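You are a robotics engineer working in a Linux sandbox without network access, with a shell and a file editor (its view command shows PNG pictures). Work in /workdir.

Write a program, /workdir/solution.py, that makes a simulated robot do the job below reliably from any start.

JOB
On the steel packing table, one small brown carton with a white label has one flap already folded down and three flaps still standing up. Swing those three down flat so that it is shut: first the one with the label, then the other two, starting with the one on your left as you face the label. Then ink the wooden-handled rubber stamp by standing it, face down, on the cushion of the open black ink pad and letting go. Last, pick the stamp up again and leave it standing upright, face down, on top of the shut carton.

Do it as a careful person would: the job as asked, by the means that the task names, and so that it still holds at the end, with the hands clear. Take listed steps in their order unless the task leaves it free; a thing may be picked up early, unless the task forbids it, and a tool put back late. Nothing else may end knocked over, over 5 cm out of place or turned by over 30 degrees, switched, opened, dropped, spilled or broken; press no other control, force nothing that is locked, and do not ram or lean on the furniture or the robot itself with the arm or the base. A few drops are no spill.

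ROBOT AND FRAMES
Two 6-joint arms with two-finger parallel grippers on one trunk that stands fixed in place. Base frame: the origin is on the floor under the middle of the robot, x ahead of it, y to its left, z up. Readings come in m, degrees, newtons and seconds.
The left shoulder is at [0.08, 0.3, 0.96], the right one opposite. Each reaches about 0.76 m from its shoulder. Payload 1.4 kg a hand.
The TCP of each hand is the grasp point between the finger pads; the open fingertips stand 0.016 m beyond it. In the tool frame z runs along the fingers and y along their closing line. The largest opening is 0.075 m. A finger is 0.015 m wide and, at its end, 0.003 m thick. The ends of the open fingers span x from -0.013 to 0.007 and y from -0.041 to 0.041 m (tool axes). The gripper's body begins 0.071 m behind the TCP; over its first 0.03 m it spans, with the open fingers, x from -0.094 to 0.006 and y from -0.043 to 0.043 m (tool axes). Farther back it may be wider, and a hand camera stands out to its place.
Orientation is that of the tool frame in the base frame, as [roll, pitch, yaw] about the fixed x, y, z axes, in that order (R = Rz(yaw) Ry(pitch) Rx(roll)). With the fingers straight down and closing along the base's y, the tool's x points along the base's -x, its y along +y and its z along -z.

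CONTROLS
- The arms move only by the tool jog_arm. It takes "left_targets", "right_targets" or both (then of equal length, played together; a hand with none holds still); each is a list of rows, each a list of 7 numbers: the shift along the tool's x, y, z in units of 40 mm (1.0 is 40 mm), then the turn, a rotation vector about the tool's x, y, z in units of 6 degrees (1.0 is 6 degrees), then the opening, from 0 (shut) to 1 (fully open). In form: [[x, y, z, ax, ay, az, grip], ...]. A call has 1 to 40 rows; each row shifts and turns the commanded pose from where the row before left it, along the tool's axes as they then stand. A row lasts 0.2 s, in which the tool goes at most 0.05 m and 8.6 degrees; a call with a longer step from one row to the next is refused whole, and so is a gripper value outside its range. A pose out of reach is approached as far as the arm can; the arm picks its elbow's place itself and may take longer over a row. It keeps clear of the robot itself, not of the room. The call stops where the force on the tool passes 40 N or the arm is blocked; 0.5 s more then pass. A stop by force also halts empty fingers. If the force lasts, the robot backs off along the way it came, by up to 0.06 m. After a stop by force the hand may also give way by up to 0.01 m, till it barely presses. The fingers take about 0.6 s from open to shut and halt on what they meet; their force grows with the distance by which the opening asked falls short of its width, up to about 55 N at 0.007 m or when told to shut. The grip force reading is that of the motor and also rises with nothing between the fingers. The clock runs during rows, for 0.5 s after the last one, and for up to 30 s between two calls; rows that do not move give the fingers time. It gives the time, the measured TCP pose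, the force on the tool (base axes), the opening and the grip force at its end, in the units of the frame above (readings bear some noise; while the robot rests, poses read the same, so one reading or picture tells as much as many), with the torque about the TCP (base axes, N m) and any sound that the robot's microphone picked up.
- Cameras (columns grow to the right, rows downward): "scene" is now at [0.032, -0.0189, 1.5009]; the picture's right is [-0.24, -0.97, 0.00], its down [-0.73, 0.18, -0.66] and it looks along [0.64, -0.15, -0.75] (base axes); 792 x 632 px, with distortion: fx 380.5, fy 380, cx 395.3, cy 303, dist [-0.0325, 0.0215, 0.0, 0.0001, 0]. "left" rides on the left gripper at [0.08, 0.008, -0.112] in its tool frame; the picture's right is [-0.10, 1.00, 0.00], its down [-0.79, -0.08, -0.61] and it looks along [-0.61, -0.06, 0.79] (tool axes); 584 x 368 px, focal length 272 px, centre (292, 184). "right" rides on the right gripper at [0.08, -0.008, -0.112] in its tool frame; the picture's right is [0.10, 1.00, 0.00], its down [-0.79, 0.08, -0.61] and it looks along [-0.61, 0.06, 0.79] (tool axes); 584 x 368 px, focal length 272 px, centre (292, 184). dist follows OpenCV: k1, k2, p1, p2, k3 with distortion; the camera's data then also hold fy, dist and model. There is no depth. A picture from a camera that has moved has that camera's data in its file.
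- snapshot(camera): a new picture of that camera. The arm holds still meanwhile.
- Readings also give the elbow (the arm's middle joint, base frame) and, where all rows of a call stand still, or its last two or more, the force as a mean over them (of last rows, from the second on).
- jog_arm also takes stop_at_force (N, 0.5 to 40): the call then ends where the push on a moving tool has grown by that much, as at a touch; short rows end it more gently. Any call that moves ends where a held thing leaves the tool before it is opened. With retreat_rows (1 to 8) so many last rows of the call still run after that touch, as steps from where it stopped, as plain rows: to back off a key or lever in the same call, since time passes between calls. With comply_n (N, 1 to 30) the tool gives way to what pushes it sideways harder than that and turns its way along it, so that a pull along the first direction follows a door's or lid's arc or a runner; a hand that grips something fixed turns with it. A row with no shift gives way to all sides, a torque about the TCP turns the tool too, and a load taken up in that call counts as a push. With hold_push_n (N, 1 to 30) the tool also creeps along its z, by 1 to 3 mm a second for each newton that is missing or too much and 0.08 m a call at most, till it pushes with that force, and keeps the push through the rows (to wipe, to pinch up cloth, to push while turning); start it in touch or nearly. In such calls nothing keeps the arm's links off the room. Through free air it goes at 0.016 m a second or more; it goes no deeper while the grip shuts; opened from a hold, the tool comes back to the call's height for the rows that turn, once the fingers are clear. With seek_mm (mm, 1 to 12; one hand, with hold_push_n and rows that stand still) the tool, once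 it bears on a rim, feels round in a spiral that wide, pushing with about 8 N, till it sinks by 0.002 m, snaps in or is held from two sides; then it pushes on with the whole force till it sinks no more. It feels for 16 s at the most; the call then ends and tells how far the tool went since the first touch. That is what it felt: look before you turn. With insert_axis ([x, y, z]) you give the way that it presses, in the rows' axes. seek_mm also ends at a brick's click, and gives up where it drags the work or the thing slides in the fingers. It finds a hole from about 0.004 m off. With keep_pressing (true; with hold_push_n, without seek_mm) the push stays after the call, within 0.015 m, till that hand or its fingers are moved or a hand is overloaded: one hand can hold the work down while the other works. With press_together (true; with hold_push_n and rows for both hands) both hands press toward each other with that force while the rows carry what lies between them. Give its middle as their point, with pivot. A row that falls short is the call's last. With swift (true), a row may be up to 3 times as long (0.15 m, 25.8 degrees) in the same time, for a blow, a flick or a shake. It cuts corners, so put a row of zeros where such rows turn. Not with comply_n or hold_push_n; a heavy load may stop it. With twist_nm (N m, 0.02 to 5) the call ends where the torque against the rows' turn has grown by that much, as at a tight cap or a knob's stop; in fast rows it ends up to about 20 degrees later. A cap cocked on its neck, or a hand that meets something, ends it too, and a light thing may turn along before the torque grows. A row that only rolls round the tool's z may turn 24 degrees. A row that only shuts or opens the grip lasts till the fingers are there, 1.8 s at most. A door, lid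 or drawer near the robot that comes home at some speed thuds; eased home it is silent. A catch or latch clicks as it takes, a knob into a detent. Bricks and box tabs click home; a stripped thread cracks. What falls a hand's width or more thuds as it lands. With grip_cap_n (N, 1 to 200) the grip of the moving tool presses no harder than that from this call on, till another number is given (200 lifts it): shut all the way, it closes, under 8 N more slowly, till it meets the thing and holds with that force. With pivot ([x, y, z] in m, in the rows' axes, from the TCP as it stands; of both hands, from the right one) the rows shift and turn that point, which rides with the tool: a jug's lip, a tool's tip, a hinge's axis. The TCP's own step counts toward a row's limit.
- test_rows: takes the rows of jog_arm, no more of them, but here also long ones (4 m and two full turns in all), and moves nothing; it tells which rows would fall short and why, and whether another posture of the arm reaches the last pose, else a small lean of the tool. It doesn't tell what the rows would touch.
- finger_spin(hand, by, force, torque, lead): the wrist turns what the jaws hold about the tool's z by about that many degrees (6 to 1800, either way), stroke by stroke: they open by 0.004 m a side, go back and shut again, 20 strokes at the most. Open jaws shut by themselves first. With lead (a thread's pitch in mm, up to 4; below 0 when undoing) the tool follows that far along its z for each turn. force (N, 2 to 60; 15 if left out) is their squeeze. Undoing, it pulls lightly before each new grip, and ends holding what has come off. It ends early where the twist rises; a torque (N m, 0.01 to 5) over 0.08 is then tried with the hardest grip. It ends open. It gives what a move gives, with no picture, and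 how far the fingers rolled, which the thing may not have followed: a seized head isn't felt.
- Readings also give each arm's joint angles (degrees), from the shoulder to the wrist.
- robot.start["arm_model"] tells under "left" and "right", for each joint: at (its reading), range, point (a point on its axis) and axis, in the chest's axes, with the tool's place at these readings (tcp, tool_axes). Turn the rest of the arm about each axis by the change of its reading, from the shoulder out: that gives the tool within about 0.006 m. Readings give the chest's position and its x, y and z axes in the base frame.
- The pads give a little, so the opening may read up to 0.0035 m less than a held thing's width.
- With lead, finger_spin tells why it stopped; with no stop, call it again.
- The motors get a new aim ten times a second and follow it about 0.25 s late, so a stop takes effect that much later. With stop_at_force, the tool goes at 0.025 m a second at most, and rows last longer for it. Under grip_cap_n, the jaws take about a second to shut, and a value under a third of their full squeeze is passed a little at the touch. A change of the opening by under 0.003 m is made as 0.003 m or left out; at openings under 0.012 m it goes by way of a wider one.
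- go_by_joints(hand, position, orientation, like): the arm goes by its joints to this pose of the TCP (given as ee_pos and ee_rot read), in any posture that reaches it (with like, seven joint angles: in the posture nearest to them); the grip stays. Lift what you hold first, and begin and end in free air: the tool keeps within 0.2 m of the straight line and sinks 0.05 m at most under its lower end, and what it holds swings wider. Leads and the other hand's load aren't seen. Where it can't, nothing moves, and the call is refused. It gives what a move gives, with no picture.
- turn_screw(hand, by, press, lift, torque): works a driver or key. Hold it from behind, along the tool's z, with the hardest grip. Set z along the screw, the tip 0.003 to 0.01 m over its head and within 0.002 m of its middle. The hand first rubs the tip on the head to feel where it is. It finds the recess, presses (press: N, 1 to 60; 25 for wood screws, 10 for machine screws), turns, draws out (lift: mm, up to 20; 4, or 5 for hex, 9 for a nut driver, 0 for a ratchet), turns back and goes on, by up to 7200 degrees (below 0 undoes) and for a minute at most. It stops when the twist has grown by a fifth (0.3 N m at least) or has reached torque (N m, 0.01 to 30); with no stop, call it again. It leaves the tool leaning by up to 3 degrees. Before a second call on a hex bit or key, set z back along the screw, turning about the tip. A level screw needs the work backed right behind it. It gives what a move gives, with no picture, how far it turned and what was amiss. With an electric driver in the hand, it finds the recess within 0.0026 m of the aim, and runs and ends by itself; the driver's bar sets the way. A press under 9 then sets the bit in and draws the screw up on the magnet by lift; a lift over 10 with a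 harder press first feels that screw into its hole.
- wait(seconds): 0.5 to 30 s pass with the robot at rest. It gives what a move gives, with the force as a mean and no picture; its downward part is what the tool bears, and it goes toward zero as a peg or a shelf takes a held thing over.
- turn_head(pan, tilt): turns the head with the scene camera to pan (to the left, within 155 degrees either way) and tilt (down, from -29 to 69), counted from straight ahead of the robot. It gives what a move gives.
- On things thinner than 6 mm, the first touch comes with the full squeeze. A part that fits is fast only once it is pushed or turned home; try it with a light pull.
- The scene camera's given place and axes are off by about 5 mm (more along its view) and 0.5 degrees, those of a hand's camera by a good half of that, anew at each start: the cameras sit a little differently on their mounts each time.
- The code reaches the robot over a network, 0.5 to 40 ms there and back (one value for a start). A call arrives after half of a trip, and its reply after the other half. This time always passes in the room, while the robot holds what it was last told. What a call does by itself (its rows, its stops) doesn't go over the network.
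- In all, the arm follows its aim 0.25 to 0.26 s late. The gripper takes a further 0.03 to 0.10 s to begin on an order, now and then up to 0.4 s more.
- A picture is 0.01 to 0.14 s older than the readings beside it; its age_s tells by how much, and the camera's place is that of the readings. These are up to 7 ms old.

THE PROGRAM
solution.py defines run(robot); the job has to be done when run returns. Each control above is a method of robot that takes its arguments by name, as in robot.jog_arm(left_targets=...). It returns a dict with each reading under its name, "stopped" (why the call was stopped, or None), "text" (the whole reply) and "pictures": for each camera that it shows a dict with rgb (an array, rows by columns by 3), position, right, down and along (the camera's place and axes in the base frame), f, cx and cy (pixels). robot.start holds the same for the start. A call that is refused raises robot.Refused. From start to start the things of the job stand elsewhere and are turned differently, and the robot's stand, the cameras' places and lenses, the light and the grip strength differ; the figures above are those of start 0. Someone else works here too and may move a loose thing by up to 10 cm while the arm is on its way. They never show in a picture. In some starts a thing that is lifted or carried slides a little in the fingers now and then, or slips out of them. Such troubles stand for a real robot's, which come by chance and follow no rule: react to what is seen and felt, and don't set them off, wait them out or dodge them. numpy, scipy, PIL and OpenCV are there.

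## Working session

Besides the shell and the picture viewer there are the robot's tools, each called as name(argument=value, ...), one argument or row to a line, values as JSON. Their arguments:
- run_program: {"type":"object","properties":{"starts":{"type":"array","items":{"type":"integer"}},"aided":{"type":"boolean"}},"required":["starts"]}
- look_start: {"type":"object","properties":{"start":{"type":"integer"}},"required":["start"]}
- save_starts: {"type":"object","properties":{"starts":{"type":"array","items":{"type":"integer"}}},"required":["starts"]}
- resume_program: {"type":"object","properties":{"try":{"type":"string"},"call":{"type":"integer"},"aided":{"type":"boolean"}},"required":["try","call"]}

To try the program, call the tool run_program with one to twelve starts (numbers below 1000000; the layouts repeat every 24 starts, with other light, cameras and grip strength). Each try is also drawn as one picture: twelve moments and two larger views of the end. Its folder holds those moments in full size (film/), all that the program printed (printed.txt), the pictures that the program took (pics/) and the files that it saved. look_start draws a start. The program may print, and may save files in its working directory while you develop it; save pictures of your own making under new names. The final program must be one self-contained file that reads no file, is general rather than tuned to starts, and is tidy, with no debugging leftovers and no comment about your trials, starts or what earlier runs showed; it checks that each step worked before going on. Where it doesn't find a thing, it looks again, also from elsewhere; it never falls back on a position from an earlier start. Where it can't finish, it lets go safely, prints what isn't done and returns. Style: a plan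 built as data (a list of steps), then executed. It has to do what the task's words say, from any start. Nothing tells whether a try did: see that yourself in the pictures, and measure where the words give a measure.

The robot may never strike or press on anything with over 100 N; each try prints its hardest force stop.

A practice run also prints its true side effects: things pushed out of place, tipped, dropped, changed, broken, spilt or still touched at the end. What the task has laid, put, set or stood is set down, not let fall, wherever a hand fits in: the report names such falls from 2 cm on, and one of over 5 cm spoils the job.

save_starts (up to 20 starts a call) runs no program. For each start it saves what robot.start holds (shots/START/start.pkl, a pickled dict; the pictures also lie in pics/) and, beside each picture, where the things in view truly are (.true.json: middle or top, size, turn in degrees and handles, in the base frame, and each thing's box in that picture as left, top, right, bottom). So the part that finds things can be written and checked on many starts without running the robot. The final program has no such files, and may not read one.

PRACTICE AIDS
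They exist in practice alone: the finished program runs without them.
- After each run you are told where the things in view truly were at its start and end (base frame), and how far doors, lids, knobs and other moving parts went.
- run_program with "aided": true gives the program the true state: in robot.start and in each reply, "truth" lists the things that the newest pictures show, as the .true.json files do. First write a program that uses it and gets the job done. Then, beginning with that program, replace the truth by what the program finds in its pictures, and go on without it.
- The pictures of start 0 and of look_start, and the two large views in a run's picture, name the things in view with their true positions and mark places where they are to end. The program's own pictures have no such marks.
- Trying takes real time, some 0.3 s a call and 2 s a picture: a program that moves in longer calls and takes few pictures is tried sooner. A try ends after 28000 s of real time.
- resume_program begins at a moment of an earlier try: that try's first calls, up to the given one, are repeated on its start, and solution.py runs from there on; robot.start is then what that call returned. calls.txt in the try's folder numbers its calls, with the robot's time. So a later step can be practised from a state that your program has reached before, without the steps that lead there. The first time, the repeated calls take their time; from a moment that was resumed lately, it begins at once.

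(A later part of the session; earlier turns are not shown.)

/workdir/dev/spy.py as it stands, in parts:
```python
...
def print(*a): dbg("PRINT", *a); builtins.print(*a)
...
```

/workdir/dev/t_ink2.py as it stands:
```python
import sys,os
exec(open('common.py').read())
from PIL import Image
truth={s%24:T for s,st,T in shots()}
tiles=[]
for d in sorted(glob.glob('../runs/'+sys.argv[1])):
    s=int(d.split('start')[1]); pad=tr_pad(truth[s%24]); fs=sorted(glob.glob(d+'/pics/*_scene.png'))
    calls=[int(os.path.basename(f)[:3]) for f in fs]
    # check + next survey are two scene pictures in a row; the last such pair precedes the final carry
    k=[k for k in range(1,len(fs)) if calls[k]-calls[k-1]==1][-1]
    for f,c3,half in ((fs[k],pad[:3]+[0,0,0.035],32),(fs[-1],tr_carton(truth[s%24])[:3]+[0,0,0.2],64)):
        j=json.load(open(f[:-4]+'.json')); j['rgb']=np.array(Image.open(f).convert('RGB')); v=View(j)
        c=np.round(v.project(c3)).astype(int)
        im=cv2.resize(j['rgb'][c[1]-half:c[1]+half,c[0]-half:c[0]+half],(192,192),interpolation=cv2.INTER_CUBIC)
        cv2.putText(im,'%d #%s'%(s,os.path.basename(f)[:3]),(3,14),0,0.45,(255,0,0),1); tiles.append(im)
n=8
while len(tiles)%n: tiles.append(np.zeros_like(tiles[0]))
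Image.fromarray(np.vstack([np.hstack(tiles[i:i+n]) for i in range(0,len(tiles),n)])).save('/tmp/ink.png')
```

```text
truly, parts that move: printed parcel carton front flap turns from 90 (shut) to -10 (open) degrees: -1.7 at the start, -1.7 to 91.1 on the way, 91.1 at the end; printed parcel carton left flap turns from 90 (shut) to -10 (open) degrees: -0 at the start, -0 to 90.2 on the way, 90.2 at the end; printed parcel carton right flap turns from 90 (shut) to -10 (open) degrees: -1 at the start, -1 to 88.2 on the way, 88.2 at the end; printed parcel carton back flap turns from 90 (shut) to -10 (open) degrees: 90 at the start, 90 to 90.2 on the way, 90.2 at the end; long parcel carton left flap turns from 90 (shut) to -10 (open) degrees: 1.4 at the start, 1.4 to 1.4 on the way, 1.4 at the end; rice cracker case front flap turns from 90 (shut) to -10 (open) degrees: 97.2 at the start, 97.2 to 97.2 on the way, 97.2 at the end; half packed parcel carton left flap turns from 90 (shut) to -10 (open) degrees: -6.2 at the start, -6.2 to -6.2 on the way, -6.2 at the end; half packed parcel carton front flap turns from 90 (shut) to -10 (open) degrees: -2.2 at the start, -2.2 to -2.2 on the way, -2.2 at the end
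The carton is shut and the inked stamp stands on it.

start 607376: the program ran to its end; ended at 349 s after 168 calls; force stops 0; side effects: none; picture: runs/029_start607376/film.png
truly, at the start (base frame, m): printed parcel carton front flap middle [0.518, 0.02, 1.048], turned to -1.7 degrees (shut 90.0, open -10.0); printed parcel carton left flap middle [0.612, 0.112, 1.049], turned to -0.0 degrees (shut 90.0, open -10.0); printed parcel carton right flap middle [0.62, -0.065, 1.049], turned to -1.0 degrees (shut 90.0, open -10.0); rubber stamp middle [0.533, 0.32, 0.839], turned 53.0 degrees; ink pad top [0.755, 0.303, 0.814], turned -110.0 degrees; printed parcel carton middle [0.616, 0.024, 0.901], turned -88.0 degrees; snack catalogue middle [0.504, 0.488, 0.802], turned -85.0 degrees; snack catalogue middle [0.504, 0.491, 0.807], turned -87.0 degrees; snack catalogue middle [0.504, 0.494, 0.811], turned -88.0 degrees; ink pad middle [0.789, 0.291, 0.808], turned -110.0 degrees; printed parcel carton back flap middle [0.663, 0.026, 0.999], turned to 90.0 degrees (shut 90.0, open -10.0); long parcel carton left flap middle [0.582, -0.664, 1.049], turned to 1.4 degrees (shut 90.0, open -10.0)
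truly, at the end (base frame, m): printed parcel carton front flap middle [0.569, 0.022, 0.994], turned to 95.1 degrees (shut 90.0, open -10.0); printed parcel carton left flap middle [0.614, 0.065, 1.002], turned to 90.2 degrees (shut 90.0, open -10.0); printed parcel carton right flap middle [0.618, -0.017, 1.003], turned to 88.2 degrees (shut 90.0, open -10.0); rubber stamp middle [0.594, 0.058, 1.042], turned 46.0 degrees; ink pad top [0.755, 0.303, 0.814], turned -110.0 degrees; printed parcel carton middle [0.616, 0.024, 0.901], turned -88.0 degrees; long parcel carton front flap middle [0.479, -0.76, 1.047], turned to -10.0 degrees (shut 90.0, open -10.0); snack catalogue middle [0.504, 0.494, 0.811], turned -88.0 degrees; snack catalogue middle [0.504, 0.491, 0.807], turned -87.0 degrees; snack catalogue middle [0.504, 0.488, 0.802], turned -85.0 degrees; long parcel carton left flap middle [0.582, -0.664, 1.049], turned to 1.4 degrees (shut 90.0, open -10.0); chocolate bar middle [0.53, 0.74, 0.807], turned 0.0 degrees
truly, parts that move: printed parcel carton front flap turns from 90 (shut) to -10 (open) degrees: -1.7 at the start, -1.7 to 95.1 on the way, 95.1 at the end; printed parcel carton left flap turns from 90 (shut) to -10 (open) degrees: -0 at the start, -0 to 90.2 on the way, 90.2 at the end; printed parcel carton right flap turns from 90 (shut) to -10 (open) degrees: -1 at the start, -1 to 88.2 on the way, 88.2 at the end; printed parcel carton back flap turns from 90 (shut) to -10 (open) degrees: 90 at the start, 90 to 90.3 on the way, 90.3 at the end; long parcel carton left flap turns from 90 (shut) to -10 (open) degrees: 1.4 at the start, 1.4 to 1.4 on the way, 1.4 at the end; long parcel carton front flap turns from 90 (shut) to -10 (open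) degrees: -10 at the start, -10 to -10 on the way, -10 at the end; rice cracker case front flap turns from 90 (shut) to -10 (open) degrees: 97.2 at the start, 97.2 to 97.2 on the way, 97.2 at the end; half packed parcel carton left flap turns from 90 (shut) to -10 (open) degrees: -6.2 at the start, -6.2 to -6.2 on the way, -6.2 at the end
The carton is shut and the inked stamp stands on it.

start 123487: the program ran to its end; ended at 335 s after 162 calls; force stops 0; side effects: none; picture: runs/029_start123487/film.png
truly, at the start (base frame, m): printed parcel carton front flap middle [0.468, 0.072, 1.048], turned to -1.7 degrees (shut 90.0, open -10.0); printed parcel carton left flap middle [0.562, 0.164, 1.049], turned to -0.0 degrees (shut 90.0, open -10.0); printed parcel carton right flap middle [0.57, -0.013, 1.049], turned to -1.0 degrees (shut 90.0, open -10.0); rubber stamp middle [0.444, 0.384, 0.839], turned -94.0 degrees; ink pad top [0.575, 0.34, 0.814], turned -142.0 degrees; printed parcel carton middle [0.566, 0.076, 0.901], turned -88.0 degrees; ink pad middle [0.597, 0.312, 0.808], turned -142.0 degrees; snack catalogue middle [0.454, 0.541, 0.802], turned -85.0 degrees; snack catalogue middle [0.454, 0.544, 0.807], turned -87.0 degrees; snack catalogue middle [0.454, 0.547, 0.811], turned -88.0 degrees; printed parcel carton back flap middle [0.613, 0.078, 0.999], turned to 90.0 degrees (shut 90.0, open -10.0); long parcel carton left flap middle [0.532, -0.614, 1.049], turned to 1.4 degrees (shut 90.0, open -10.0); long parcel carton middle [0.539, -0.701, 0.901], turned -85.0 degrees
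truly, at the end (base frame, m): printed parcel carton front flap middle [0.519, 0.074, 0.997], turned to 92.1 degrees (shut 90.0, open -10.0); printed parcel carton left flap middle [0.565, 0.117, 1.002], turned to 90.2 degrees (shut 90.0, open -10.0); printed parcel carton right flap middle [0.568, 0.035, 1.003], turned to 88.2 degrees (shut 90.0, open -10.0); rubber stamp middle [0.56, 0.115, 1.042], turned -166.0 degrees; ink pad top [0.575, 0.34, 0.814], turned -142.0 degrees; printed parcel carton middle [0.566, 0.076, 0.901], turned -88.0 degrees; long parcel carton front flap middle [0.429, -0.71, 1.047], turned to -10.0 degrees (shut 90.0, open -10.0); snack catalogue middle [0.454, 0.547, 0.811], turned -88.0 degrees; snack catalogue middle [0.454, 0.544, 0.807], turned -87.0 degrees; snack catalogue middle [0.454, 0.541, 0.802], turned -85.0 degrees; long parcel carton left flap middle [0.532, -0.614, 1.049], turned to 1.4 degrees (shut 90.0, open -10.0); long parcel carton middle [0.539, -0.701, 0.901], turned -85.0 degrees; chocolate bar middle [0.48, 0.79, 0.807], turned 0.0 degrees; long parcel carton right flap middle [0.547, -0.789, 1.049], turned to 0.0 degrees (shut 90.0, open -10.0)
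truly, parts that move: printed parcel carton front flap turns from 90 (shut) to -10 (open) degrees: -1.7 at the start, -1.7 to 92.1 on the way, 92.1 at the end; printed parcel carton left flap turns from 90 (shut) to -10 (open) degrees: -0 at the start, -0 to 90.2 on the way, 90.2 at the end; printed parcel carton right flap turns from 90 (shut) to -10 (open) degrees: -1 at the start, -1 to 88.2 on the way, 88.2 at the end; printed parcel carton back flap turns from 90 (shut) to -10 (open) degrees: 90 at the start, 90 to 90.2 on the way, 90.2 at the end; long parcel carton left flap turns from 90 (shut) to -10 (open) degrees: 1.4 at the start, 1.4 to 1.4 on the way, 1.4 at the end; long parcel carton front flap turns from 90 (shut) to -10 (open) degrees: -10 at the start, -10 to -10 on the way, -10 at the end; long parcel carton right flap turns from 90 (shut) to -10 (open) degrees: 0 at the start, 0 to 0 on the way, 0 at the end; rice cracker case front flap turns from 90 (shut) to -10 (open) degrees: 97.2 at the start, 97.2 to 97.2 on the way, 97.2 at the end
The carton is shut and the inked stamp stands on it.
```

```bash
cd /workdir/dev; python t_ink2.py '029*'
```

```text
(no output)
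```

View /tmp/ink.png

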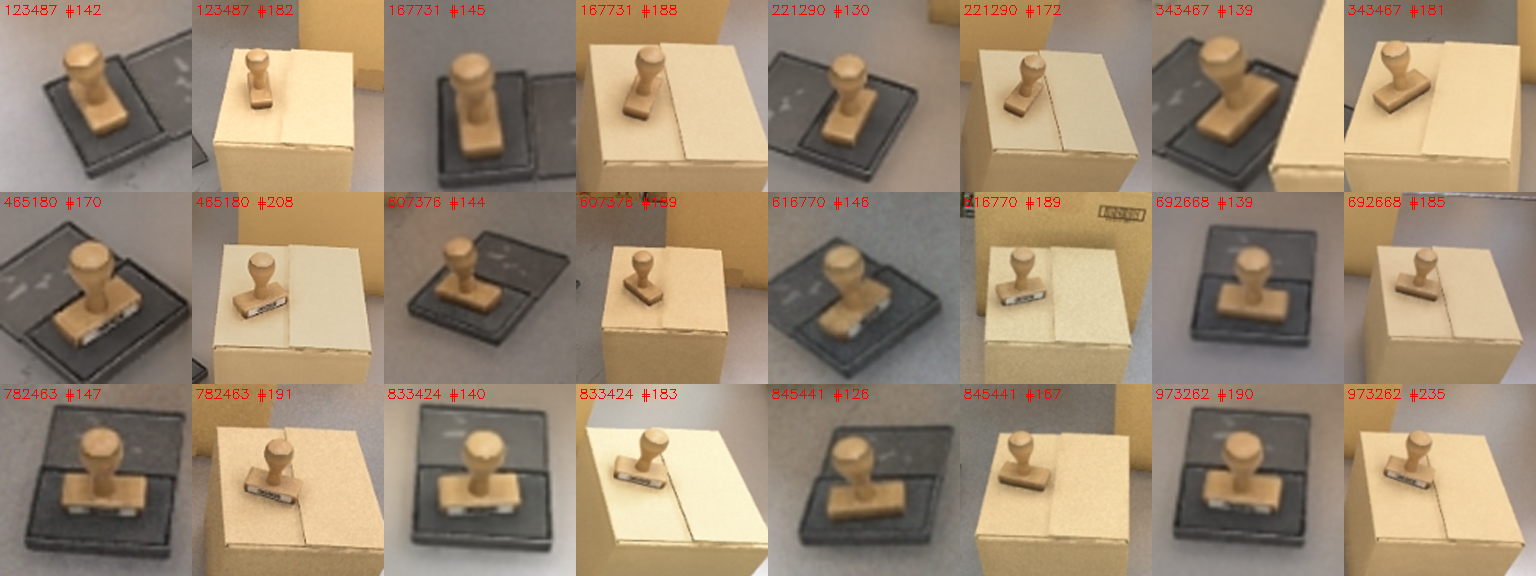

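```bash
cd /workdir; md5sum solution.py dev/final_v2.py; wc -l solution.py; ls; python -c "
s=[54697, 444310, 46693, 149598, 512464, 955085, 465167, 797828, 903482, 812421, 623601, 441035]
t=[782463, 692668, 616770, 343467, 973262, 465180, 221290, 833424, 167731, 845441, 607376, 123487]
print(sorted(x%24 for x in s), sorted(x%24 for x in t))"
```

```text
2b4a3f434ee6960dd7f182fd97220e2c  solution.py
2b4a3f434ee6960dd7f182fd97220e2c  dev/final_v2.py
1514 solution.py
dev
dev_backup_1
dev_backup_2
pics
runs
shots
show.py
solution.py
start0
[1, 2, 5, 6, 9, 11, 13, 16, 20, 21, 22, 23] [0, 3, 4, 7, 8, 10, 12, 14, 15, 17, 18, 19]
```

run_program(
  starts=[54697,444310,46693,149598,512464,955085,465167,797828,903482,812421,623601,441035],
  aided=false,
)

```text
start 54697: the program ran to its end; ended at 437 s after 194 calls; force stops 0; side effects: none; picture: runs/030_start54697/film.png
truly, at the start (base frame, m): printed parcel carton front flap middle [0.518, 0.087, 1.048], turned to -1.7 degrees (shut 90.0, open -10.0); printed parcel carton left flap middle [0.612, 0.179, 1.049], turned to -0.0 degrees (shut 90.0, open -10.0); printed parcel carton right flap middle [0.62, 0.002, 1.049], turned to -1.0 degrees (shut 90.0, open -10.0); rubber stamp middle [0.44, 0.295, 0.839], turned -151.0 degrees; ink pad top [0.635, 0.272, 0.814], turned -54.0 degrees; printed parcel carton middle [0.616, 0.091, 0.901], turned -88.0 degrees; ink pad middle [0.664, 0.293, 0.808], turned -54.0 degrees; snack catalogue middle [0.504, 0.555, 0.802], turned -85.0 degrees; snack catalogue middle [0.504, 0.558, 0.807], turned -87.0 degrees; snack catalogue middle [0.504, 0.561, 0.811], turned -88.0 degrees; printed parcel carton back flap middle [0.663, 0.093, 0.999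], turned to 90.0 degrees (shut 90.0, open -10.0)
truly, at the end (base frame, m): printed parcel carton front flap middle [0.569, 0.089, 0.993], turned to 96.2 degrees (shut 90.0, open -10.0); printed parcel carton left flap middle [0.615, 0.132, 1.002], turned to 90.2 degrees (shut 90.0, open -10.0); printed parcel carton right flap middle [0.618, 0.05, 1.003], turned to 88.2 degrees (shut 90.0, open -10.0); rubber stamp middle [0.603, 0.13, 1.042], turned 109.0 degrees; ink pad top [0.635, 0.272, 0.814], turned -54.0 degrees; printed parcel carton middle [0.617, 0.091, 0.901], turned -88.0 degrees; snack catalogue middle [0.504, 0.561, 0.811], turned -88.0 degrees; long parcel carton front flap middle [0.479, -0.76, 1.047], turned to -10.0 degrees (shut 90.0, open -10.0); snack catalogue middle [0.504, 0.558, 0.807], turned -87.0 degrees; snack catalogue middle [0.504, 0.555, 0.802], turned -85.0 degrees; long parcel carton left flap middle [0.582, -0.664, 1.049], turned to 1.4 degrees (shut 90.0, open -10.0); chocolate bar middle [0.53, 0.74, 0.807], turned 0.0 degrees
truly, parts that move: printed parcel carton front flap turns from 90 (shut) to -10 (open) degrees: -1.7 at the start, -1.7 to 96.2 on the way, 96.2 at the end; printed parcel carton left flap turns from 90 (shut) to -10 (open) degrees: -0 at the start, -0 to 90.2 on the way, 90.2 at the end; printed parcel carton right flap turns from 90 (shut) to -10 (open) degrees: -1 at the start, -1 to 88.2 on the way, 88.2 at the end; printed parcel carton back flap turns from 90 (shut) to -10 (open) degrees: 90 at the start, 90 to 90.3 on the way, 90.3 at the end; long parcel carton left flap turns from 90 (shut) to -10 (open) degrees: 1.4 at the start, 1.4 to 1.4 on the way, 1.4 at the end; rice cracker case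 front flap turns from 90 (shut) to -10 (open) degrees: 97.2 at the start, 97.2 to 97.2 on the way, 97.2 at the end; half packed parcel carton left flap turns from 90 (shut) to -10 (open) degrees: -6.2 at the start, -6.2 to -6.2 on the way, -6.2 at the end; half packed parcel carton front flap turns from 90 (shut) to -10 (open) degrees: -2.2 at the start, -2.2 to -2.2 on the way, -2.2 at the end
stand the stamp on the ink pad's cushion: the stamp seems to have moved
stand the stamp on the ink pad's cushion: not yet done
stand the stamp on the ink pad's cushion: not yet done
The carton is shut and the inked stamp stands on it.

start 444310: the program ran to its end; ended at 331 s after 169 calls; force stops 0; side effects: none; picture: runs/030_start444310/film.png
truly, at the start (base frame, m): printed parcel carton front flap middle [0.468, 0.135, 1.048], turned to -1.7 degrees (shut 90.0, open -10.0); printed parcel carton left flap middle [0.562, 0.227, 1.049], turned to -0.0 degrees (shut 90.0, open -10.0); printed parcel carton right flap middle [0.57, 0.05, 1.049], turned to -1.0 degrees (shut 90.0, open -10.0); rubber stamp middle [0.437, 0.277, 0.839], turned 158.0 degrees; printed parcel carton middle [0.566, 0.139, 0.901], turned -88.0 degrees; ink pad middle [0.65, 0.41, 0.808], turned -85.0 degrees; printed parcel carton back flap middle [0.613, 0.141, 0.999], turned to 90.0 degrees (shut 90.0, open -10.0); snack catalogue middle [0.454, 0.603, 0.802], turned -85.0 degrees; snack catalogue middle [0.454, 0.606, 0.807], turned -87.0 degrees; snack catalogue middle [0.454, 0.609, 0.811], turned -88.0 degrees; long parcel carton middle [0.539, -0.701, 0.901], turned -85.0 degrees
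truly, at the end (base frame, m): printed parcel carton front flap middle [0.519, 0.137, 0.998], turned to 91.0 degrees (shut 90.0, open -10.0); printed parcel carton left flap middle [0.565, 0.18, 1.002], turned to 90.2 degrees (shut 90.0, open -10.0); printed parcel carton right flap middle [0.568, 0.098, 1.004], turned to 88.1 degrees (shut 90.0, open -10.0); rubber stamp middle [0.564, 0.181, 1.042], turned -112.0 degrees; ink pad top [0.614, 0.407, 0.814], turned -85.0 degrees; printed parcel carton middle [0.566, 0.139, 0.901], turned -88.0 degrees; long parcel carton front flap middle [0.429, -0.71, 1.047], turned to -10.0 degrees (shut 90.0, open -10.0); snack catalogue middle [0.454, 0.609, 0.811], turned -88.0 degrees; snack catalogue middle [0.454, 0.606, 0.807], turned -87.0 degrees; snack catalogue middle [0.454, 0.603, 0.802], turned -85.0 degrees; long parcel carton left flap middle [0.532, -0.614, 1.049], turned to 1.4 degrees (shut 90.0, open -10.0); long parcel carton middle [0.539, -0.701, 0.901], turned -85.0 degrees; chocolate bar middle [0.48, 0.79, 0.807], turned 0.0 degrees; long parcel carton right flap middle [0.547, -0.789, 1.049], turned to 0.0 degrees (shut 90.0, open -10.0)
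truly, parts that move: printed parcel carton front flap turns from 90 (shut) to -10 (open) degrees: -1.7 at the start, -1.7 to 91 on the way, 91 at the end; printed parcel carton left flap turns from 90 (shut) to -10 (open) degrees: -0 at the start, -0 to 90.2 on the way, 90.2 at the end; printed parcel carton right flap turns from 90 (shut) to -10 (open) degrees: -1 at the start, -1 to 88.2 on the way, 88.1 at the end; printed parcel carton back flap turns from 90 (shut) to -10 (open) degrees: 90 at the start, 90 to 90.2 on the way, 90.2 at the end; long parcel carton front flap turns from 90 (shut) to -10 (open) degrees: -10 at the start, -10 to -10 on the way, -10 at the end; long parcel carton left flap turns from 90 (shut) to -10 (open) degrees: 1.4 at the start, 1.4 to 1.4 on the way, 1.4 at the end; long parcel carton right flap turns from 90 (shut) to -10 (open) degrees: 0 at the start, 0 to 0 on the way, 0 at the end; rice cracker case front flap turns from 90 (shut) to -10 (open) degrees: 97.2 at the start, 97.2 to 97.2 on the way, 97.2 at the end
The carton is shut and the inked stamp stands on it.

start 46693: the program ran to its end; ended at 319 s after 153 calls; force stops 0; side effects: none; picture: runs/030_start46693/film.png
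truly, at the start (base frame, m): printed parcel carton front flap middle [0.468, 0.028, 1.048], turned to -1.7 degrees (shut 90.0, open -10.0); printed parcel carton left flap middle [0.562, 0.12, 1.049], turned to -0.0 degrees (shut 90.0, open -10.0); printed parcel carton right flap middle [0.57, -0.057, 1.049], turned to -1.0 degrees (shut 90.0, open -10.0); rubber stamp middle [0.413, 0.196, 0.839], turned -131.0 degrees; ink pad top [0.619, 0.223, 0.814], turned 79.0 degrees; printed parcel carton middle [0.566, 0.032, 0.901], turned -88.0 degrees; snack catalogue middle [0.454, 0.496, 0.802], turned -85.0 degrees; snack catalogue middle [0.454, 0.499, 0.807], turned -87.0 degrees; snack catalogue middle [0.454, 0.502, 0.811], turned -88.0 degrees; ink pad middle [0.583, 0.23, 0.808], turned 79.0 degrees; printed parcel carton back flap middle [0.613, 0.034, 0.999], turned to 90.0 degrees (shut 90.0, open -10.0); long parcel carton middle [0.539, -0.701, 0.901], turned -85.0 degrees
truly, at the end (base frame, m): printed parcel carton front flap middle [0.519, 0.03, 0.997], turned to 92.2 degrees (shut 90.0, open -10.0); printed parcel carton left flap middle [0.565, 0.073, 1.002], turned to 90.2 degrees (shut 90.0, open -10.0); printed parcel carton right flap middle [0.568, -0.009, 1.003], turned to 88.2 degrees (shut 90.0, open -10.0); rubber stamp middle [0.563, 0.068, 1.042], turned -120.0 degrees; ink pad top [0.619, 0.223, 0.814], turned 79.0 degrees; printed parcel carton middle [0.567, 0.032, 0.901], turned -88.0 degrees; snack catalogue middle [0.454, 0.502, 0.811], turned -88.0 degrees; snack catalogue middle [0.454, 0.499, 0.807], turned -87.0 degrees; snack catalogue middle [0.454, 0.496, 0.802], turned -85.0 degrees; long parcel carton left flap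 middle [0.532, -0.614, 1.049], turned to 1.4 degrees (shut 90.0, open -10.0); long parcel carton middle [0.539, -0.701, 0.901], turned -85.0 degrees; chocolate bar middle [0.48, 0.79, 0.807], turned 0.0 degrees
truly, parts that move: printed parcel carton front flap turns from 90 (shut) to -10 (open) degrees: -1.7 at the start, -1.7 to 92.2 on the way, 92.2 at the end; printed parcel carton left flap turns from 90 (shut) to -10 (open) degrees: -0 at the start, -0 to 90.2 on the way, 90.2 at the end; printed parcel carton right flap turns from 90 (shut) to -10 (open) degrees: -1 at the start, -1 to 88.3 on the way, 88.2 at the end; printed parcel carton back flap turns from 90 (shut) to -10 (open) degrees: 90 at the start, 90 to 90.2 on the way, 90.2 at the end; long parcel carton left flap turns from 90 (shut) to -10 (open) degrees: 1.4 at the start, 1.4 to 1.4 on the way, 1.4 at the end; long parcel carton front flap turns from 90 (shut) to -10 (open) degrees: -10 at the start, -10 to -10 on the way, -10 at the end; long parcel carton right flap turns from 90 (shut) to -10 (open) degrees: 0 at the start, 0 to 0 on the way, 0 at the end; rice cracker case front flap turns from 90 (shut) to -10 (open) degrees: 97.2 at the start, 97.2 to 97.2 on the way, 97.2 at the end
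The carton is shut and the inked stamp stands on it.

start 149598: the program ran to its end; ended at 322 s after 159 calls; force stops 0; side effects: none; picture: runs/030_start149598/film.png
truly, at the start (base frame, m): printed parcel carton front flap middle [0.485, 0.011, 1.048], turned to -1.7 degrees (shut 90.0, open -10.0); printed parcel carton left flap middle [0.579, 0.103, 1.049], turned to -0.0 degrees (shut 90.0, open -10.0); printed parcel carton right flap middle [0.587, -0.074, 1.049], turned to -1.0 degrees (shut 90.0, open -10.0); rubber stamp middle [0.531, 0.316, 0.839], turned -23.0 degrees; ink pad top [0.673, 0.268, 0.814], turned -72.0 degrees; printed parcel carton middle [0.583, 0.015, 0.901], turned -88.0 degrees; snack catalogue middle [0.471, 0.479, 0.802], turned -85.0 degrees; snack catalogue middle [0.471, 0.482, 0.807], turned -87.0 degrees; snack catalogue middle [0.471, 0.485, 0.811], turned -88.0 degrees; ink pad middle [0.708, 0.279, 0.808], turned -72.0 degrees; long parcel carton left flap middle [0.482, -0.564, 1.049], turned to 1.4 degrees (shut 90.0, open -10.0); long parcel carton middle [0.489, -0.651, 0.901], turned -85.0 degrees; printed parcel carton back flap middle [0.63, 0.017, 0.999], turned to 90.0 degrees (shut 90.0, open -10.0); long parcel carton back flap middle [0.598, -0.642, 1.048], turned to -7.0 degrees (shut 90.0, open -10.0)
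truly, at the end (base frame, m): printed parcel carton front flap middle [0.536, 0.013, 0.997], turned to 92.0 degrees (shut 90.0, open -10.0); printed parcel carton left flap middle [0.582, 0.056, 1.002], turned to 90.2 degrees (shut 90.0, open -10.0); printed parcel carton right flap middle [0.585, -0.026, 1.003], turned to 88.2 degrees (shut 90.0, open -10.0); rubber stamp middle [0.586, 0.054, 1.042], turned -95.0 degrees; ink pad top [0.674, 0.268, 0.814], turned -72.0 degrees; printed parcel carton middle [0.584, 0.015, 0.901], turned -88.0 degrees; long parcel carton front flap middle [0.379, -0.66, 1.047], turned to -10.0 degrees (shut 90.0, open -10.0); long parcel carton left flap middle [0.482, -0.564, 1.049], turned to 1.4 degrees (shut 90.0, open -10.0); long parcel carton middle [0.489, -0.651, 0.901], turned -85.0 degrees; snack catalogue middle [0.471, 0.485, 0.811], turned -88.0 degrees; snack catalogue middle [0.471, 0.482, 0.807], turned -87.0 degrees; snack catalogue middle [0.471, 0.479, 0.802], turned -85.0 degrees; long parcel carton right flap middle [0.497, -0.739, 1.049], turned to 0.0 degrees (shut 90.0, open -10.0); long parcel carton back flap middle [0.598, -0.642, 1.048], turned to -7.0 degrees (shut 90.0, open -10.0); chocolate bar middle [0.43, 0.84, 0.807], turned 0.0 degrees
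truly, parts that move: printed parcel carton front flap turns from 90 (shut) to -10 (open) degrees: -1.7 at the start, -1.7 to 92 on the way, 92 at the end; printed parcel carton left flap turns from 90 (shut) to -10 (open) degrees: -0 at the start, -0 to 90.2 on the way, 90.2 at the end; printed parcel carton right flap turns from 90 (shut) to -10 (open) degrees: -1 at the start, -1 to 88.3 on the way, 88.2 at the end; long parcel carton left flap turns from 90 (shut) to -10 (open) degrees: 1.4 at the start, 1.4 to 1.4 on the way, 1.4 at the end; printed parcel carton back flap turns from 90 (shut) to -10 (open) degrees: 90 at the start, 90 to 90.3 on the way, 90.3 at the end; long parcel carton back flap turns from 90 (shut) to -10 (open) degrees: -7 at the start, -7 to -7 on the way, -7 at the end; long parcel carton front flap turns from 90 (shut) to -10 (open) degrees: -10 at the start, -10 to -10 on the way, -10 at the end; long parcel carton right flap turns from 90 (shut) to -10 (open) degrees: 0 at the start, 0 to 0 on the way, 0 at the end
The carton is shut and the inked stamp stands on it.

start 512464: the program ran to its end; ended at 333 s after 174 calls; force stops 0; side effects: none; picture: runs/030_start512464/film.png
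truly, at the start (base frame, m): printed parcel carton front flap middle [0.418, -0.151, 1.048], turned to -1.7 degrees (shut 90.0, open -10.0); printed parcel carton left flap middle [0.512, -0.059, 1.049], turned to -0.0 degrees (shut 90.0, open -10.0); printed parcel carton right flap middle [0.52, -0.236, 1.049], turned to -1.0 degrees (shut 90.0, open -10.0); rubber stamp middle [0.365, 0.035, 0.839], turned 65.0 degrees; ink pad top [0.564, 0.098, 0.814], turned -90.0 degrees; printed parcel carton middle [0.516, -0.147, 0.901], turned -88.0 degrees; snack catalogue middle [0.404, 0.323, 0.811], turned -88.0 degrees; snack catalogue middle [0.404, 0.32, 0.807], turned -87.0 degrees; snack catalogue middle [0.404, 0.317, 0.802], turned -85.0 degrees; ink pad middle [0.6, 0.098, 0.808], turned -90.0 degrees; can of sweet red beans middle [0.558, -0.145, 0.861], turned -90.0 degrees; printed parcel carton back flap middle [0.563, -0.145, 0.999], turned to 90.0 degrees (shut 90.0, open -10.0); long parcel carton left flap middle [0.482, -0.564, 1.049], turned to 1.4 degrees (shut 90.0, open -10.0); long parcel carton middle [0.489, -0.651, 0.901], turned -85.0 degrees; long parcel carton front flap middle [0.379, -0.66, 1.047], turned to -10.0 degrees (shut 90.0, open -10.0)
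truly, at the end (base frame, m): printed parcel carton front flap middle [0.469, -0.149, 0.997], turned to 91.9 degrees (shut 90.0, open -10.0); printed parcel carton left flap middle [0.514, -0.106, 1.002], turned to 90.2 degrees (shut 90.0, open -10.0); printed parcel carton right flap middle [0.518, -0.188, 1.003], turned to 88.2 degrees (shut 90.0, open -10.0); rubber stamp middle [0.515, -0.109, 1.042], turned 72.0 degrees; ink pad top [0.564, 0.098, 0.814], turned -90.0 degrees; printed parcel carton middle [0.516, -0.147, 0.901], turned -88.0 degrees; long parcel carton front flap middle [0.379, -0.66, 1.047], turned to -10.0 degrees (shut 90.0, open -10.0); long parcel carton left flap middle [0.482, -0.564, 1.049], turned to 1.4 degrees (shut 90.0, open -10.0); long parcel carton middle [0.489, -0.651, 0.901], turned -85.0 degrees; snack catalogue middle [0.404, 0.323, 0.811], turned -88.0 degrees; snack catalogue middle [0.404, 0.32, 0.807], turned -87.0 degrees; snack catalogue middle [0.404, 0.317, 0.802], turned -85.0 degrees; long parcel carton back flap middle [0.598, -0.642, 1.048], turned to -7.0 degrees (shut 90.0, open -10.0); chocolate bar middle [0.43, 0.84, 0.807], turned 0.0 degrees
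truly, parts that move: printed parcel carton front flap turns from 90 (shut) to -10 (open) degrees: -1.7 at the start, -1.7 to 91.9 on the way, 91.9 at the end; printed parcel carton left flap turns from 90 (shut) to -10 (open) degrees: -0 at the start, -0 to 90.2 on the way, 90.2 at the end; printed parcel carton right flap turns from 90 (shut) to -10 (open) degrees: -1 at the start, -1 to 88.2 on the way, 88.2 at the end; printed parcel carton back flap turns from 90 (shut) to -10 (open) degrees: 90 at the start, 90 to 90.2 on the way, 90.2 at the end; long parcel carton left flap turns from 90 (shut) to -10 (open) degrees: 1.4 at the start, 1.4 to 1.4 on the way, 1.4 at the end; long parcel carton front flap turns from 90 (shut) to -10 (open) degrees: -10 at the start, -10 to -10 on the way, -10 at the end; long parcel carton back flap turns from 90 (shut) to -10 (open) degrees: -7 at the start, -7 to -7 on the way, -7 at the end; long parcel carton right flap turns from 90 (shut) to -10 (open) degrees: 0 at the start, 0 to 0 on the way, 0 at the end
The carton is shut and the inked stamp stands on it.

start 955085: the program ran to its end; ended at 337 s after 165 calls; force stops 0; side effects: none; picture: runs/030_start955085/film.png
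truly, at the start (base frame, m): printed parcel carton front flap middle [0.468, 0.062, 1.048], turned to -1.7 degrees (shut 90.0, open -10.0); printed parcel carton left flap middle [0.562, 0.154, 1.049], turned to -0.0 degrees (shut 90.0, open -10.0); printed parcel carton right flap middle [0.57, -0.023, 1.049], turned to -1.0 degrees (shut 90.0, open -10.0); rubber stamp middle [0.517, 0.368, 0.839], turned -112.0 degrees; ink pad top [0.716, 0.373, 0.814], turned 109.0 degrees; printed parcel carton middle [0.566, 0.066, 0.901], turned -88.0 degrees; snack catalogue middle [0.454, 0.531, 0.802], turned -85.0 degrees; snack catalogue middle [0.454, 0.534, 0.807], turned -87.0 degrees; snack catalogue middle [0.454, 0.537, 0.811], turned -88.0 degrees; ink pad middle [0.682, 0.361, 0.808], turned 109.0 degrees; printed parcel carton back flap middle [0.613, 0.068, 0.999], turned to 90.0 degrees (shut 90.0, open -10.0); long parcel carton middle [0.539, -0.701, 0.901], turned -85.0 degrees
truly, at the end (base frame, m): printed parcel carton front flap middle [0.519, 0.064, 0.997], turned to 92.4 degrees (shut 90.0, open -10.0); printed parcel carton left flap middle [0.565, 0.107, 1.002], turned to 90.2 degrees (shut 90.0, open -10.0); printed parcel carton right flap middle [0.568, 0.025, 1.003], turned to 88.2 degrees (shut 90.0, open -10.0); rubber stamp middle [0.573, 0.11, 1.042], turned -107.0 degrees; ink pad top [0.716, 0.373, 0.814], turned 109.0 degrees; printed parcel carton middle [0.567, 0.066, 0.901], turned -88.0 degrees; long parcel carton front flap middle [0.429, -0.71, 1.047], turned to -10.0 degrees (shut 90.0, open -10.0); snack catalogue middle [0.454, 0.537, 0.811], turned -88.0 degrees; snack catalogue middle [0.454, 0.534, 0.807], turned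 -87.0 degrees; snack catalogue middle [0.454, 0.531, 0.802], turned -85.0 degrees; long parcel carton left flap middle [0.532, -0.614, 1.049], turned to 1.4 degrees (shut 90.0, open -10.0); long parcel carton middle [0.539, -0.701, 0.901], turned -85.0 degrees; chocolate bar middle [0.48, 0.79, 0.807], turned 0.0 degrees
truly, parts that move: printed parcel carton front flap turns from 90 (shut) to -10 (open) degrees: -1.7 at the start, -1.7 to 92.4 on the way, 92.4 at the end; printed parcel carton left flap turns from 90 (shut) to -10 (open) degrees: -0 at the start, -0 to 90.2 on the way, 90.2 at the end; printed parcel carton right flap turns from 90 (shut) to -10 (open) degrees: -1 at the start, -1 to 88.3 on the way, 88.2 at the end; printed parcel carton back flap turns from 90 (shut) to -10 (open) degrees: 90 at the start, 90 to 90.3 on the way, 90.3 at the end; long parcel carton left flap turns from 90 (shut) to -10 (open) degrees: 1.4 at the start, 1.4 to 1.4 on the way, 1.4 at the end; long parcel carton front flap turns from 90 (shut) to -10 (open) degrees: -10 at the start, -10 to -10 on the way, -10 at the end; long parcel carton right flap turns from 90 (shut) to -10 (open) degrees: 0 at the start, 0 to 0 on the way, 0 at the end; rice cracker case front flap turns from 90 (shut) to -10 (open) degrees: 97.2 at the start, 97.2 to 97.2 on the way, 97.2 at the end
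The carton is shut and the inked stamp stands on it.

start 465167: the program ran to its end; ended at 331 s after 166 calls; force stops 0; side effects: none; picture: runs/030_start465167/film.png
truly, at the start (base frame, m): printed parcel carton front flap middle [0.468, -0.173, 1.048], turned to -1.7 degrees (shut 90.0, open -10.0); printed parcel carton left flap middle [0.562, -0.081, 1.049], turned to -0.0 degrees (shut 90.0, open -10.0); printed parcel carton right flap middle [0.57, -0.258, 1.049], turned to -1.0 degrees (shut 90.0, open -10.0); rubber stamp middle [0.503, 0.13, 0.839], turned -175.0 degrees; ink pad top [0.674, 0.191, 0.814], turned 135.0 degrees; printed parcel carton middle [0.566, -0.169, 0.901], turned -88.0 degrees; snack catalogue middle [0.454, 0.301, 0.811], turned -88.0 degrees; snack catalogue middle [0.454, 0.298, 0.807], turned -87.0 degrees; snack catalogue middle [0.454, 0.295, 0.802], turned -85.0 degrees; ink pad middle [0.648, 0.165, 0.808], turned 135.0 degrees; printed parcel carton back flap middle [0.613, -0.167, 0.999], turned to 90.0 degrees (shut 90.0, open -10.0); long parcel carton left flap middle [0.532, -0.564, 1.049], turned to 1.4 degrees (shut 90.0, open -10.0); long parcel carton front flap middle [0.429, -0.66, 1.047], turned to -10.0 degrees (shut 90.0, open -10.0); long parcel carton middle [0.539, -0.651, 0.901], turned -85.0 degrees
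truly, at the end (base frame, m): printed parcel carton front flap middle [0.519, -0.171, 0.998], turned to 91.3 degrees (shut 90.0, open -10.0); printed parcel carton left flap middle [0.564, -0.128, 1.002], turned to 90.2 degrees (shut 90.0, open -10.0); printed parcel carton right flap middle [0.568, -0.21, 1.003], turned to 88.2 degrees (shut 90.0, open -10.0); rubber stamp middle [0.517, -0.14, 1.044], turned 76.0 degrees; ink pad top [0.674, 0.191, 0.814], turned 135.0 degrees; printed parcel carton middle [0.566, -0.169, 0.901], turned -88.0 degrees; long parcel carton front flap middle [0.429, -0.66, 1.047], turned to -10.0 degrees (shut 90.0, open -10.0); long parcel carton left flap middle [0.532, -0.564, 1.049], turned to 1.4 degrees (shut 90.0, open -10.0); long parcel carton middle [0.539, -0.651, 0.901], turned -85.0 degrees; snack catalogue middle [0.454, 0.301, 0.811], turned -88.0 degrees; snack catalogue middle [0.454, 0.298, 0.807], turned -87.0 degrees; snack catalogue middle [0.454, 0.295, 0.802], turned -85.0 degrees; long parcel carton right flap middle [0.547, -0.739, 1.049], turned to 0.0 degrees (shut 90.0, open -10.0)
truly, parts that move: printed parcel carton front flap turns from 90 (shut) to -10 (open) degrees: -1.7 at the start, -1.7 to 91.3 on the way, 91.3 at the end; printed parcel carton left flap turns from 90 (shut) to -10 (open) degrees: -0 at the start, -0 to 90.2 on the way, 90.2 at the end; printed parcel carton right flap turns from 90 (shut) to -10 (open) degrees: -1 at the start, -1 to 88.2 on the way, 88.2 at the end; printed parcel carton back flap turns from 90 (shut) to -10 (open) degrees: 90 at the start, 90 to 90.3 on the way, 90.3 at the end; long parcel carton left flap turns from 90 (shut) to -10 (open) degrees: 1.4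 at the start, 1.4 to 1.4 on the way, 1.4 at the end; long parcel carton front flap turns from 90 (shut) to -10 (open) degrees: -10 at the start, -10 to -10 on the way, -10 at the end; long parcel carton right flap turns from 90 (shut) to -10 (open) degrees: 0 at the start, 0 to 0 on the way, 0 at the end; rice cracker case front flap turns from 90 (shut) to -10 (open) degrees: 97.2 at the start, 97.2 to 97.2 on the way, 97.2 at the end
The carton is shut and the inked stamp stands on it.

start 797828: the program ran to its end; ended at 410 s after 198 calls; force stops 0; side effects: none; picture: runs/030_start797828/film.png
truly, at the start (base frame, m): printed parcel carton front flap middle [0.518, 0.048, 1.048], turned to -1.7 degrees (shut 90.0, open -10.0); printed parcel carton left flap middle [0.612, 0.14, 1.049], turned to -0.0 degrees (shut 90.0, open -10.0); printed parcel carton right flap middle [0.62, -0.037, 1.049], turned to -1.0 degrees (shut 90.0, open -10.0); rubber stamp middle [0.487, 0.269, 0.839], turned 76.0 degrees; printed parcel carton middle [0.616, 0.052, 0.901], turned -88.0 degrees; snack catalogue middle [0.504, 0.516, 0.802], turned -85.0 degrees; snack catalogue middle [0.504, 0.519, 0.807], turned -87.0 degrees; snack catalogue middle [0.504, 0.522, 0.811], turned -88.0 degrees; ink pad middle [0.699, 0.406, 0.808], turned -138.0 degrees; printed parcel carton back flap middle [0.663, 0.054, 0.999], turned to 90.0 degrees (shut 90.0, open -10.0); long parcel carton middle [0.589, -0.701, 0.901], turned -85.0 degrees
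truly, at the end (base frame, m): printed parcel carton front flap middle [0.569, 0.05, 0.997], turned to 92.5 degrees (shut 90.0, open -10.0); printed parcel carton left flap middle [0.614, 0.093, 1.002], turned to 90.2 degrees (shut 90.0, open -10.0); printed parcel carton right flap middle [0.618, 0.011, 1.003], turned to 88.2 degrees (shut 90.0, open -10.0); rubber stamp middle [0.62, 0.096, 1.042], turned 10.0 degrees; ink pad top [0.675, 0.433, 0.814], turned -138.0 degrees; printed parcel carton middle [0.616, 0.052, 0.901], turned -88.0 degrees; long parcel carton front flap middle [0.479, -0.71, 1.047], turned to -10.0 degrees (shut 90.0, open -10.0); snack catalogue middle [0.504, 0.522, 0.811], turned -88.0 degrees; snack catalogue middle [0.504, 0.519, 0.807], turned -87.0 degrees; snack catalogue middle [0.504, 0.516, 0.802], turned -85.0 degrees; long parcel carton left flap middle [0.582, -0.614, 1.049], turned to 1.4 degrees (shut 90.0, open -10.0); long parcel carton middle [0.589, -0.701, 0.901], turned -85.0 degrees; chocolate bar middle [0.53, 0.79, 0.807], turned 0.0 degrees
truly, parts that move: printed parcel carton front flap turns from 90 (shut) to -10 (open) degrees: -1.7 at the start, -1.7 to 92.5 on the way, 92.5 at the end; printed parcel carton left flap turns from 90 (shut) to -10 (open) degrees: -0 at the start, -0 to 90.2 on the way, 90.2 at the end; printed parcel carton right flap turns from 90 (shut) to -10 (open) degrees: -1 at the start, -1 to 88.2 on the way, 88.2 at the end; printed parcel carton back flap turns from 90 (shut) to -10 (open) degrees: 90 at the start, 90 to 90.2 on the way, 90.2 at the end; long parcel carton front flap turns from 90 (shut) to -10 (open) degrees: -10 at the start, -10 to -10 on the way, -10 at the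 end; long parcel carton left flap turns from 90 (shut) to -10 (open) degrees: 1.4 at the start, 1.4 to 1.4 on the way, 1.4 at the end; rice cracker case front flap turns from 90 (shut) to -10 (open) degrees: 97.2 at the start, 97.2 to 97.2 on the way, 97.2 at the end; half packed parcel carton left flap turns from 90 (shut) to -10 (open) degrees: -6.2 at the start, -6.2 to -6.2 on the way, -6.2 at the end
stand the stamp on the ink pad's cushion: not yet done
The carton is shut and the inked stamp stands on it.

start 903482: the program ran to its end; ended at 341 s after 178 calls; force stops 0; side effects: none; picture: runs/030_start903482/film.png
truly, at the start (base frame, m): printed parcel carton front flap middle [0.558, -0.039, 1.048], turned to -1.7 degrees (shut 90.0, open -10.0); printed parcel carton left flap middle [0.652, 0.053, 1.049], turned to -0.0 degrees (shut 90.0, open -10.0); printed parcel carton right flap middle [0.66, -0.124, 1.049], turned to -1.0 degrees (shut 90.0, open -10.0); rubber stamp middle [0.591, 0.118, 0.839], turned -137.0 degrees; ink pad top [0.753, 0.263, 0.814], turned -101.0 degrees; printed parcel carton middle [0.656, -0.035, 0.901], turned -88.0 degrees; snack catalogue middle [0.544, 0.429, 0.802], turned -85.0 degrees; snack catalogue middle [0.544, 0.432, 0.807], turned -87.0 degrees; snack catalogue middle [0.544, 0.435, 0.811], turned -88.0 degrees; long parcel carton left flap middle [0.532, -0.614, 1.049], turned to 1.4 degrees (shut 90.0, open -10.0); ink pad middle [0.789, 0.256, 0.808], turned -101.0 degrees; long parcel carton middle [0.539, -0.701, 0.901], turned -85.0 degrees; printed parcel carton back flap middle [0.703, -0.033, 0.999], turned to 90.0 degrees (shut 90.0, open -10.0); long parcel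 carton front flap middle [0.429, -0.71, 1.047], turned to -10.0 degrees (shut 90.0, open -10.0)
truly, at the end (base frame, m): printed parcel carton front flap middle [0.609, -0.037, 0.997], turned to 92.6 degrees (shut 90.0, open -10.0); printed parcel carton left flap middle [0.654, 0.006, 1.002], turned to 90.2 degrees (shut 90.0, open -10.0); printed parcel carton right flap middle [0.658, -0.076, 1.003], turned to 88.2 degrees (shut 90.0, open -10.0); rubber stamp middle [0.627, -0.002, 1.044], turned -125.0 degrees; ink pad top [0.753, 0.263, 0.814], turned -101.0 degrees; printed parcel carton middle [0.656, -0.035, 0.901], turned -88.0 degrees; long parcel carton front flap middle [0.429, -0.71, 1.047], turned to -10.0 degrees (shut 90.0, open -10.0); long parcel carton left flap middle [0.532, -0.614, 1.049], turned to 1.4 degrees (shut 90.0, open -10.0); long parcel carton middle [0.539, -0.701, 0.901], turned -85.0 degrees; snack catalogue middle [0.544, 0.435, 0.811], turned -88.0 degrees; snack catalogue middle [0.544, 0.432, 0.807], turned -87.0 degrees; snack catalogue middle [0.544, 0.429, 0.802], turned -85.0 degrees; chocolate bar middle [0.48, 0.79, 0.807], turned 0.0 degrees
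truly, parts that move: printed parcel carton front flap turns from 90 (shut) to -10 (open) degrees: -1.7 at the start, -1.7 to 92.6 on the way, 92.6 at the end; printed parcel carton left flap turns from 90 (shut) to -10 (open) degrees: -0 at the start, -0 to 90.2 on the way, 90.2 at the end; printed parcel carton right flap turns from 90 (shut) to -10 (open) degrees: -1 at the start, -1 to 88.3 on the way, 88.2 at the end; long parcel carton left flap turns from 90 (shut) to -10 (open) degrees: 1.4 at the start, 1.4 to 1.4 on the way, 1.4 at the end; printed parcel carton back flap turns from 90 (shut) to -10 (open) degrees: 90 at the start, 90 to 90.3 on the way, 90.3 at the end; long parcel carton front flap turns from 90 (shut) to -10 (open) degrees: -10 at the start, -10 to -10 on the way, -10 at the end; long parcel carton right flap turns from 90 (shut) to -10 (open) degrees: 0 at the start, 0 to 0 on the way, 0 at the end; rice cracker case front flap turns from 90 (shut) to -10 (open) degrees: 97.2 at the start, 97.2 to 97.2 on the way, 97.2 at the end
The carton is shut and the inked stamp stands on it.

start 812421: the program ran to its end; ended at 354 s after 157 calls; force stops 0; side effects: none; picture: runs/030_start812421/film.png
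truly, at the start (base frame, m): printed parcel carton front flap middle [0.468, 0.169, 1.048], turned to -1.7 degrees (shut 90.0, open -10.0); printed parcel carton left flap middle [0.562, 0.261, 1.049], turned to -0.0 degrees (shut 90.0, open -10.0); printed parcel carton right flap middle [0.57, 0.084, 1.049], turned to -1.0 degrees (shut 90.0, open -10.0); rubber stamp middle [0.461, 0.446, 0.839], turned 8.0 degrees; ink pad top [0.624, 0.352, 0.814], turned -29.0 degrees; printed parcel carton middle [0.566, 0.173, 0.901], turned -88.0 degrees; long parcel carton left flap middle [0.532, -0.564, 1.049], turned to 1.4 degrees (shut 90.0, open -10.0); ink pad middle [0.642, 0.384, 0.808], turned -29.0 degrees; printed parcel carton back flap middle [0.613, 0.175, 0.999], turned to 90.0 degrees (shut 90.0, open -10.0); long parcel carton middle [0.539, -0.651, 0.901], turned -85.0 degrees; snack catalogue middle [0.454, 0.638, 0.802], turned -85.0 degrees; snack catalogue middle [0.454, 0.641, 0.807], turned -87.0 degrees; snack catalogue middle [0.454, 0.644, 0.811], turned -88.0 degrees
truly, at the end (base frame, m): printed parcel carton front flap middle [0.519, 0.171, 0.997], turned to 92.3 degrees (shut 90.0, open -10.0); printed parcel carton left flap middle [0.564, 0.214, 1.002], turned to 90.2 degrees (shut 90.0, open -10.0); printed parcel carton right flap middle [0.568, 0.132, 1.003], turned to 88.2 degrees (shut 90.0, open -10.0); rubber stamp middle [0.557, 0.208, 1.042], turned -39.0 degrees; ink pad top [0.624, 0.352, 0.814], turned -29.0 degrees; printed parcel carton middle [0.566, 0.173, 0.901], turned -88.0 degrees; long parcel carton front flap middle [0.429, -0.66, 1.047], turned to -10.0 degrees (shut 90.0, open -10.0); snack catalogue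 middle [0.454, 0.644, 0.811], turned -88.0 degrees; snack catalogue middle [0.454, 0.641, 0.807], turned -87.0 degrees; snack catalogue middle [0.454, 0.638, 0.802], turned -85.0 degrees; long parcel carton left flap middle [0.532, -0.564, 1.049], turned to 1.4 degrees (shut 90.0, open -10.0); long parcel carton middle [0.539, -0.651, 0.901], turned -85.0 degrees; chocolate bar middle [0.48, 0.84, 0.807], turned 0.0 degrees
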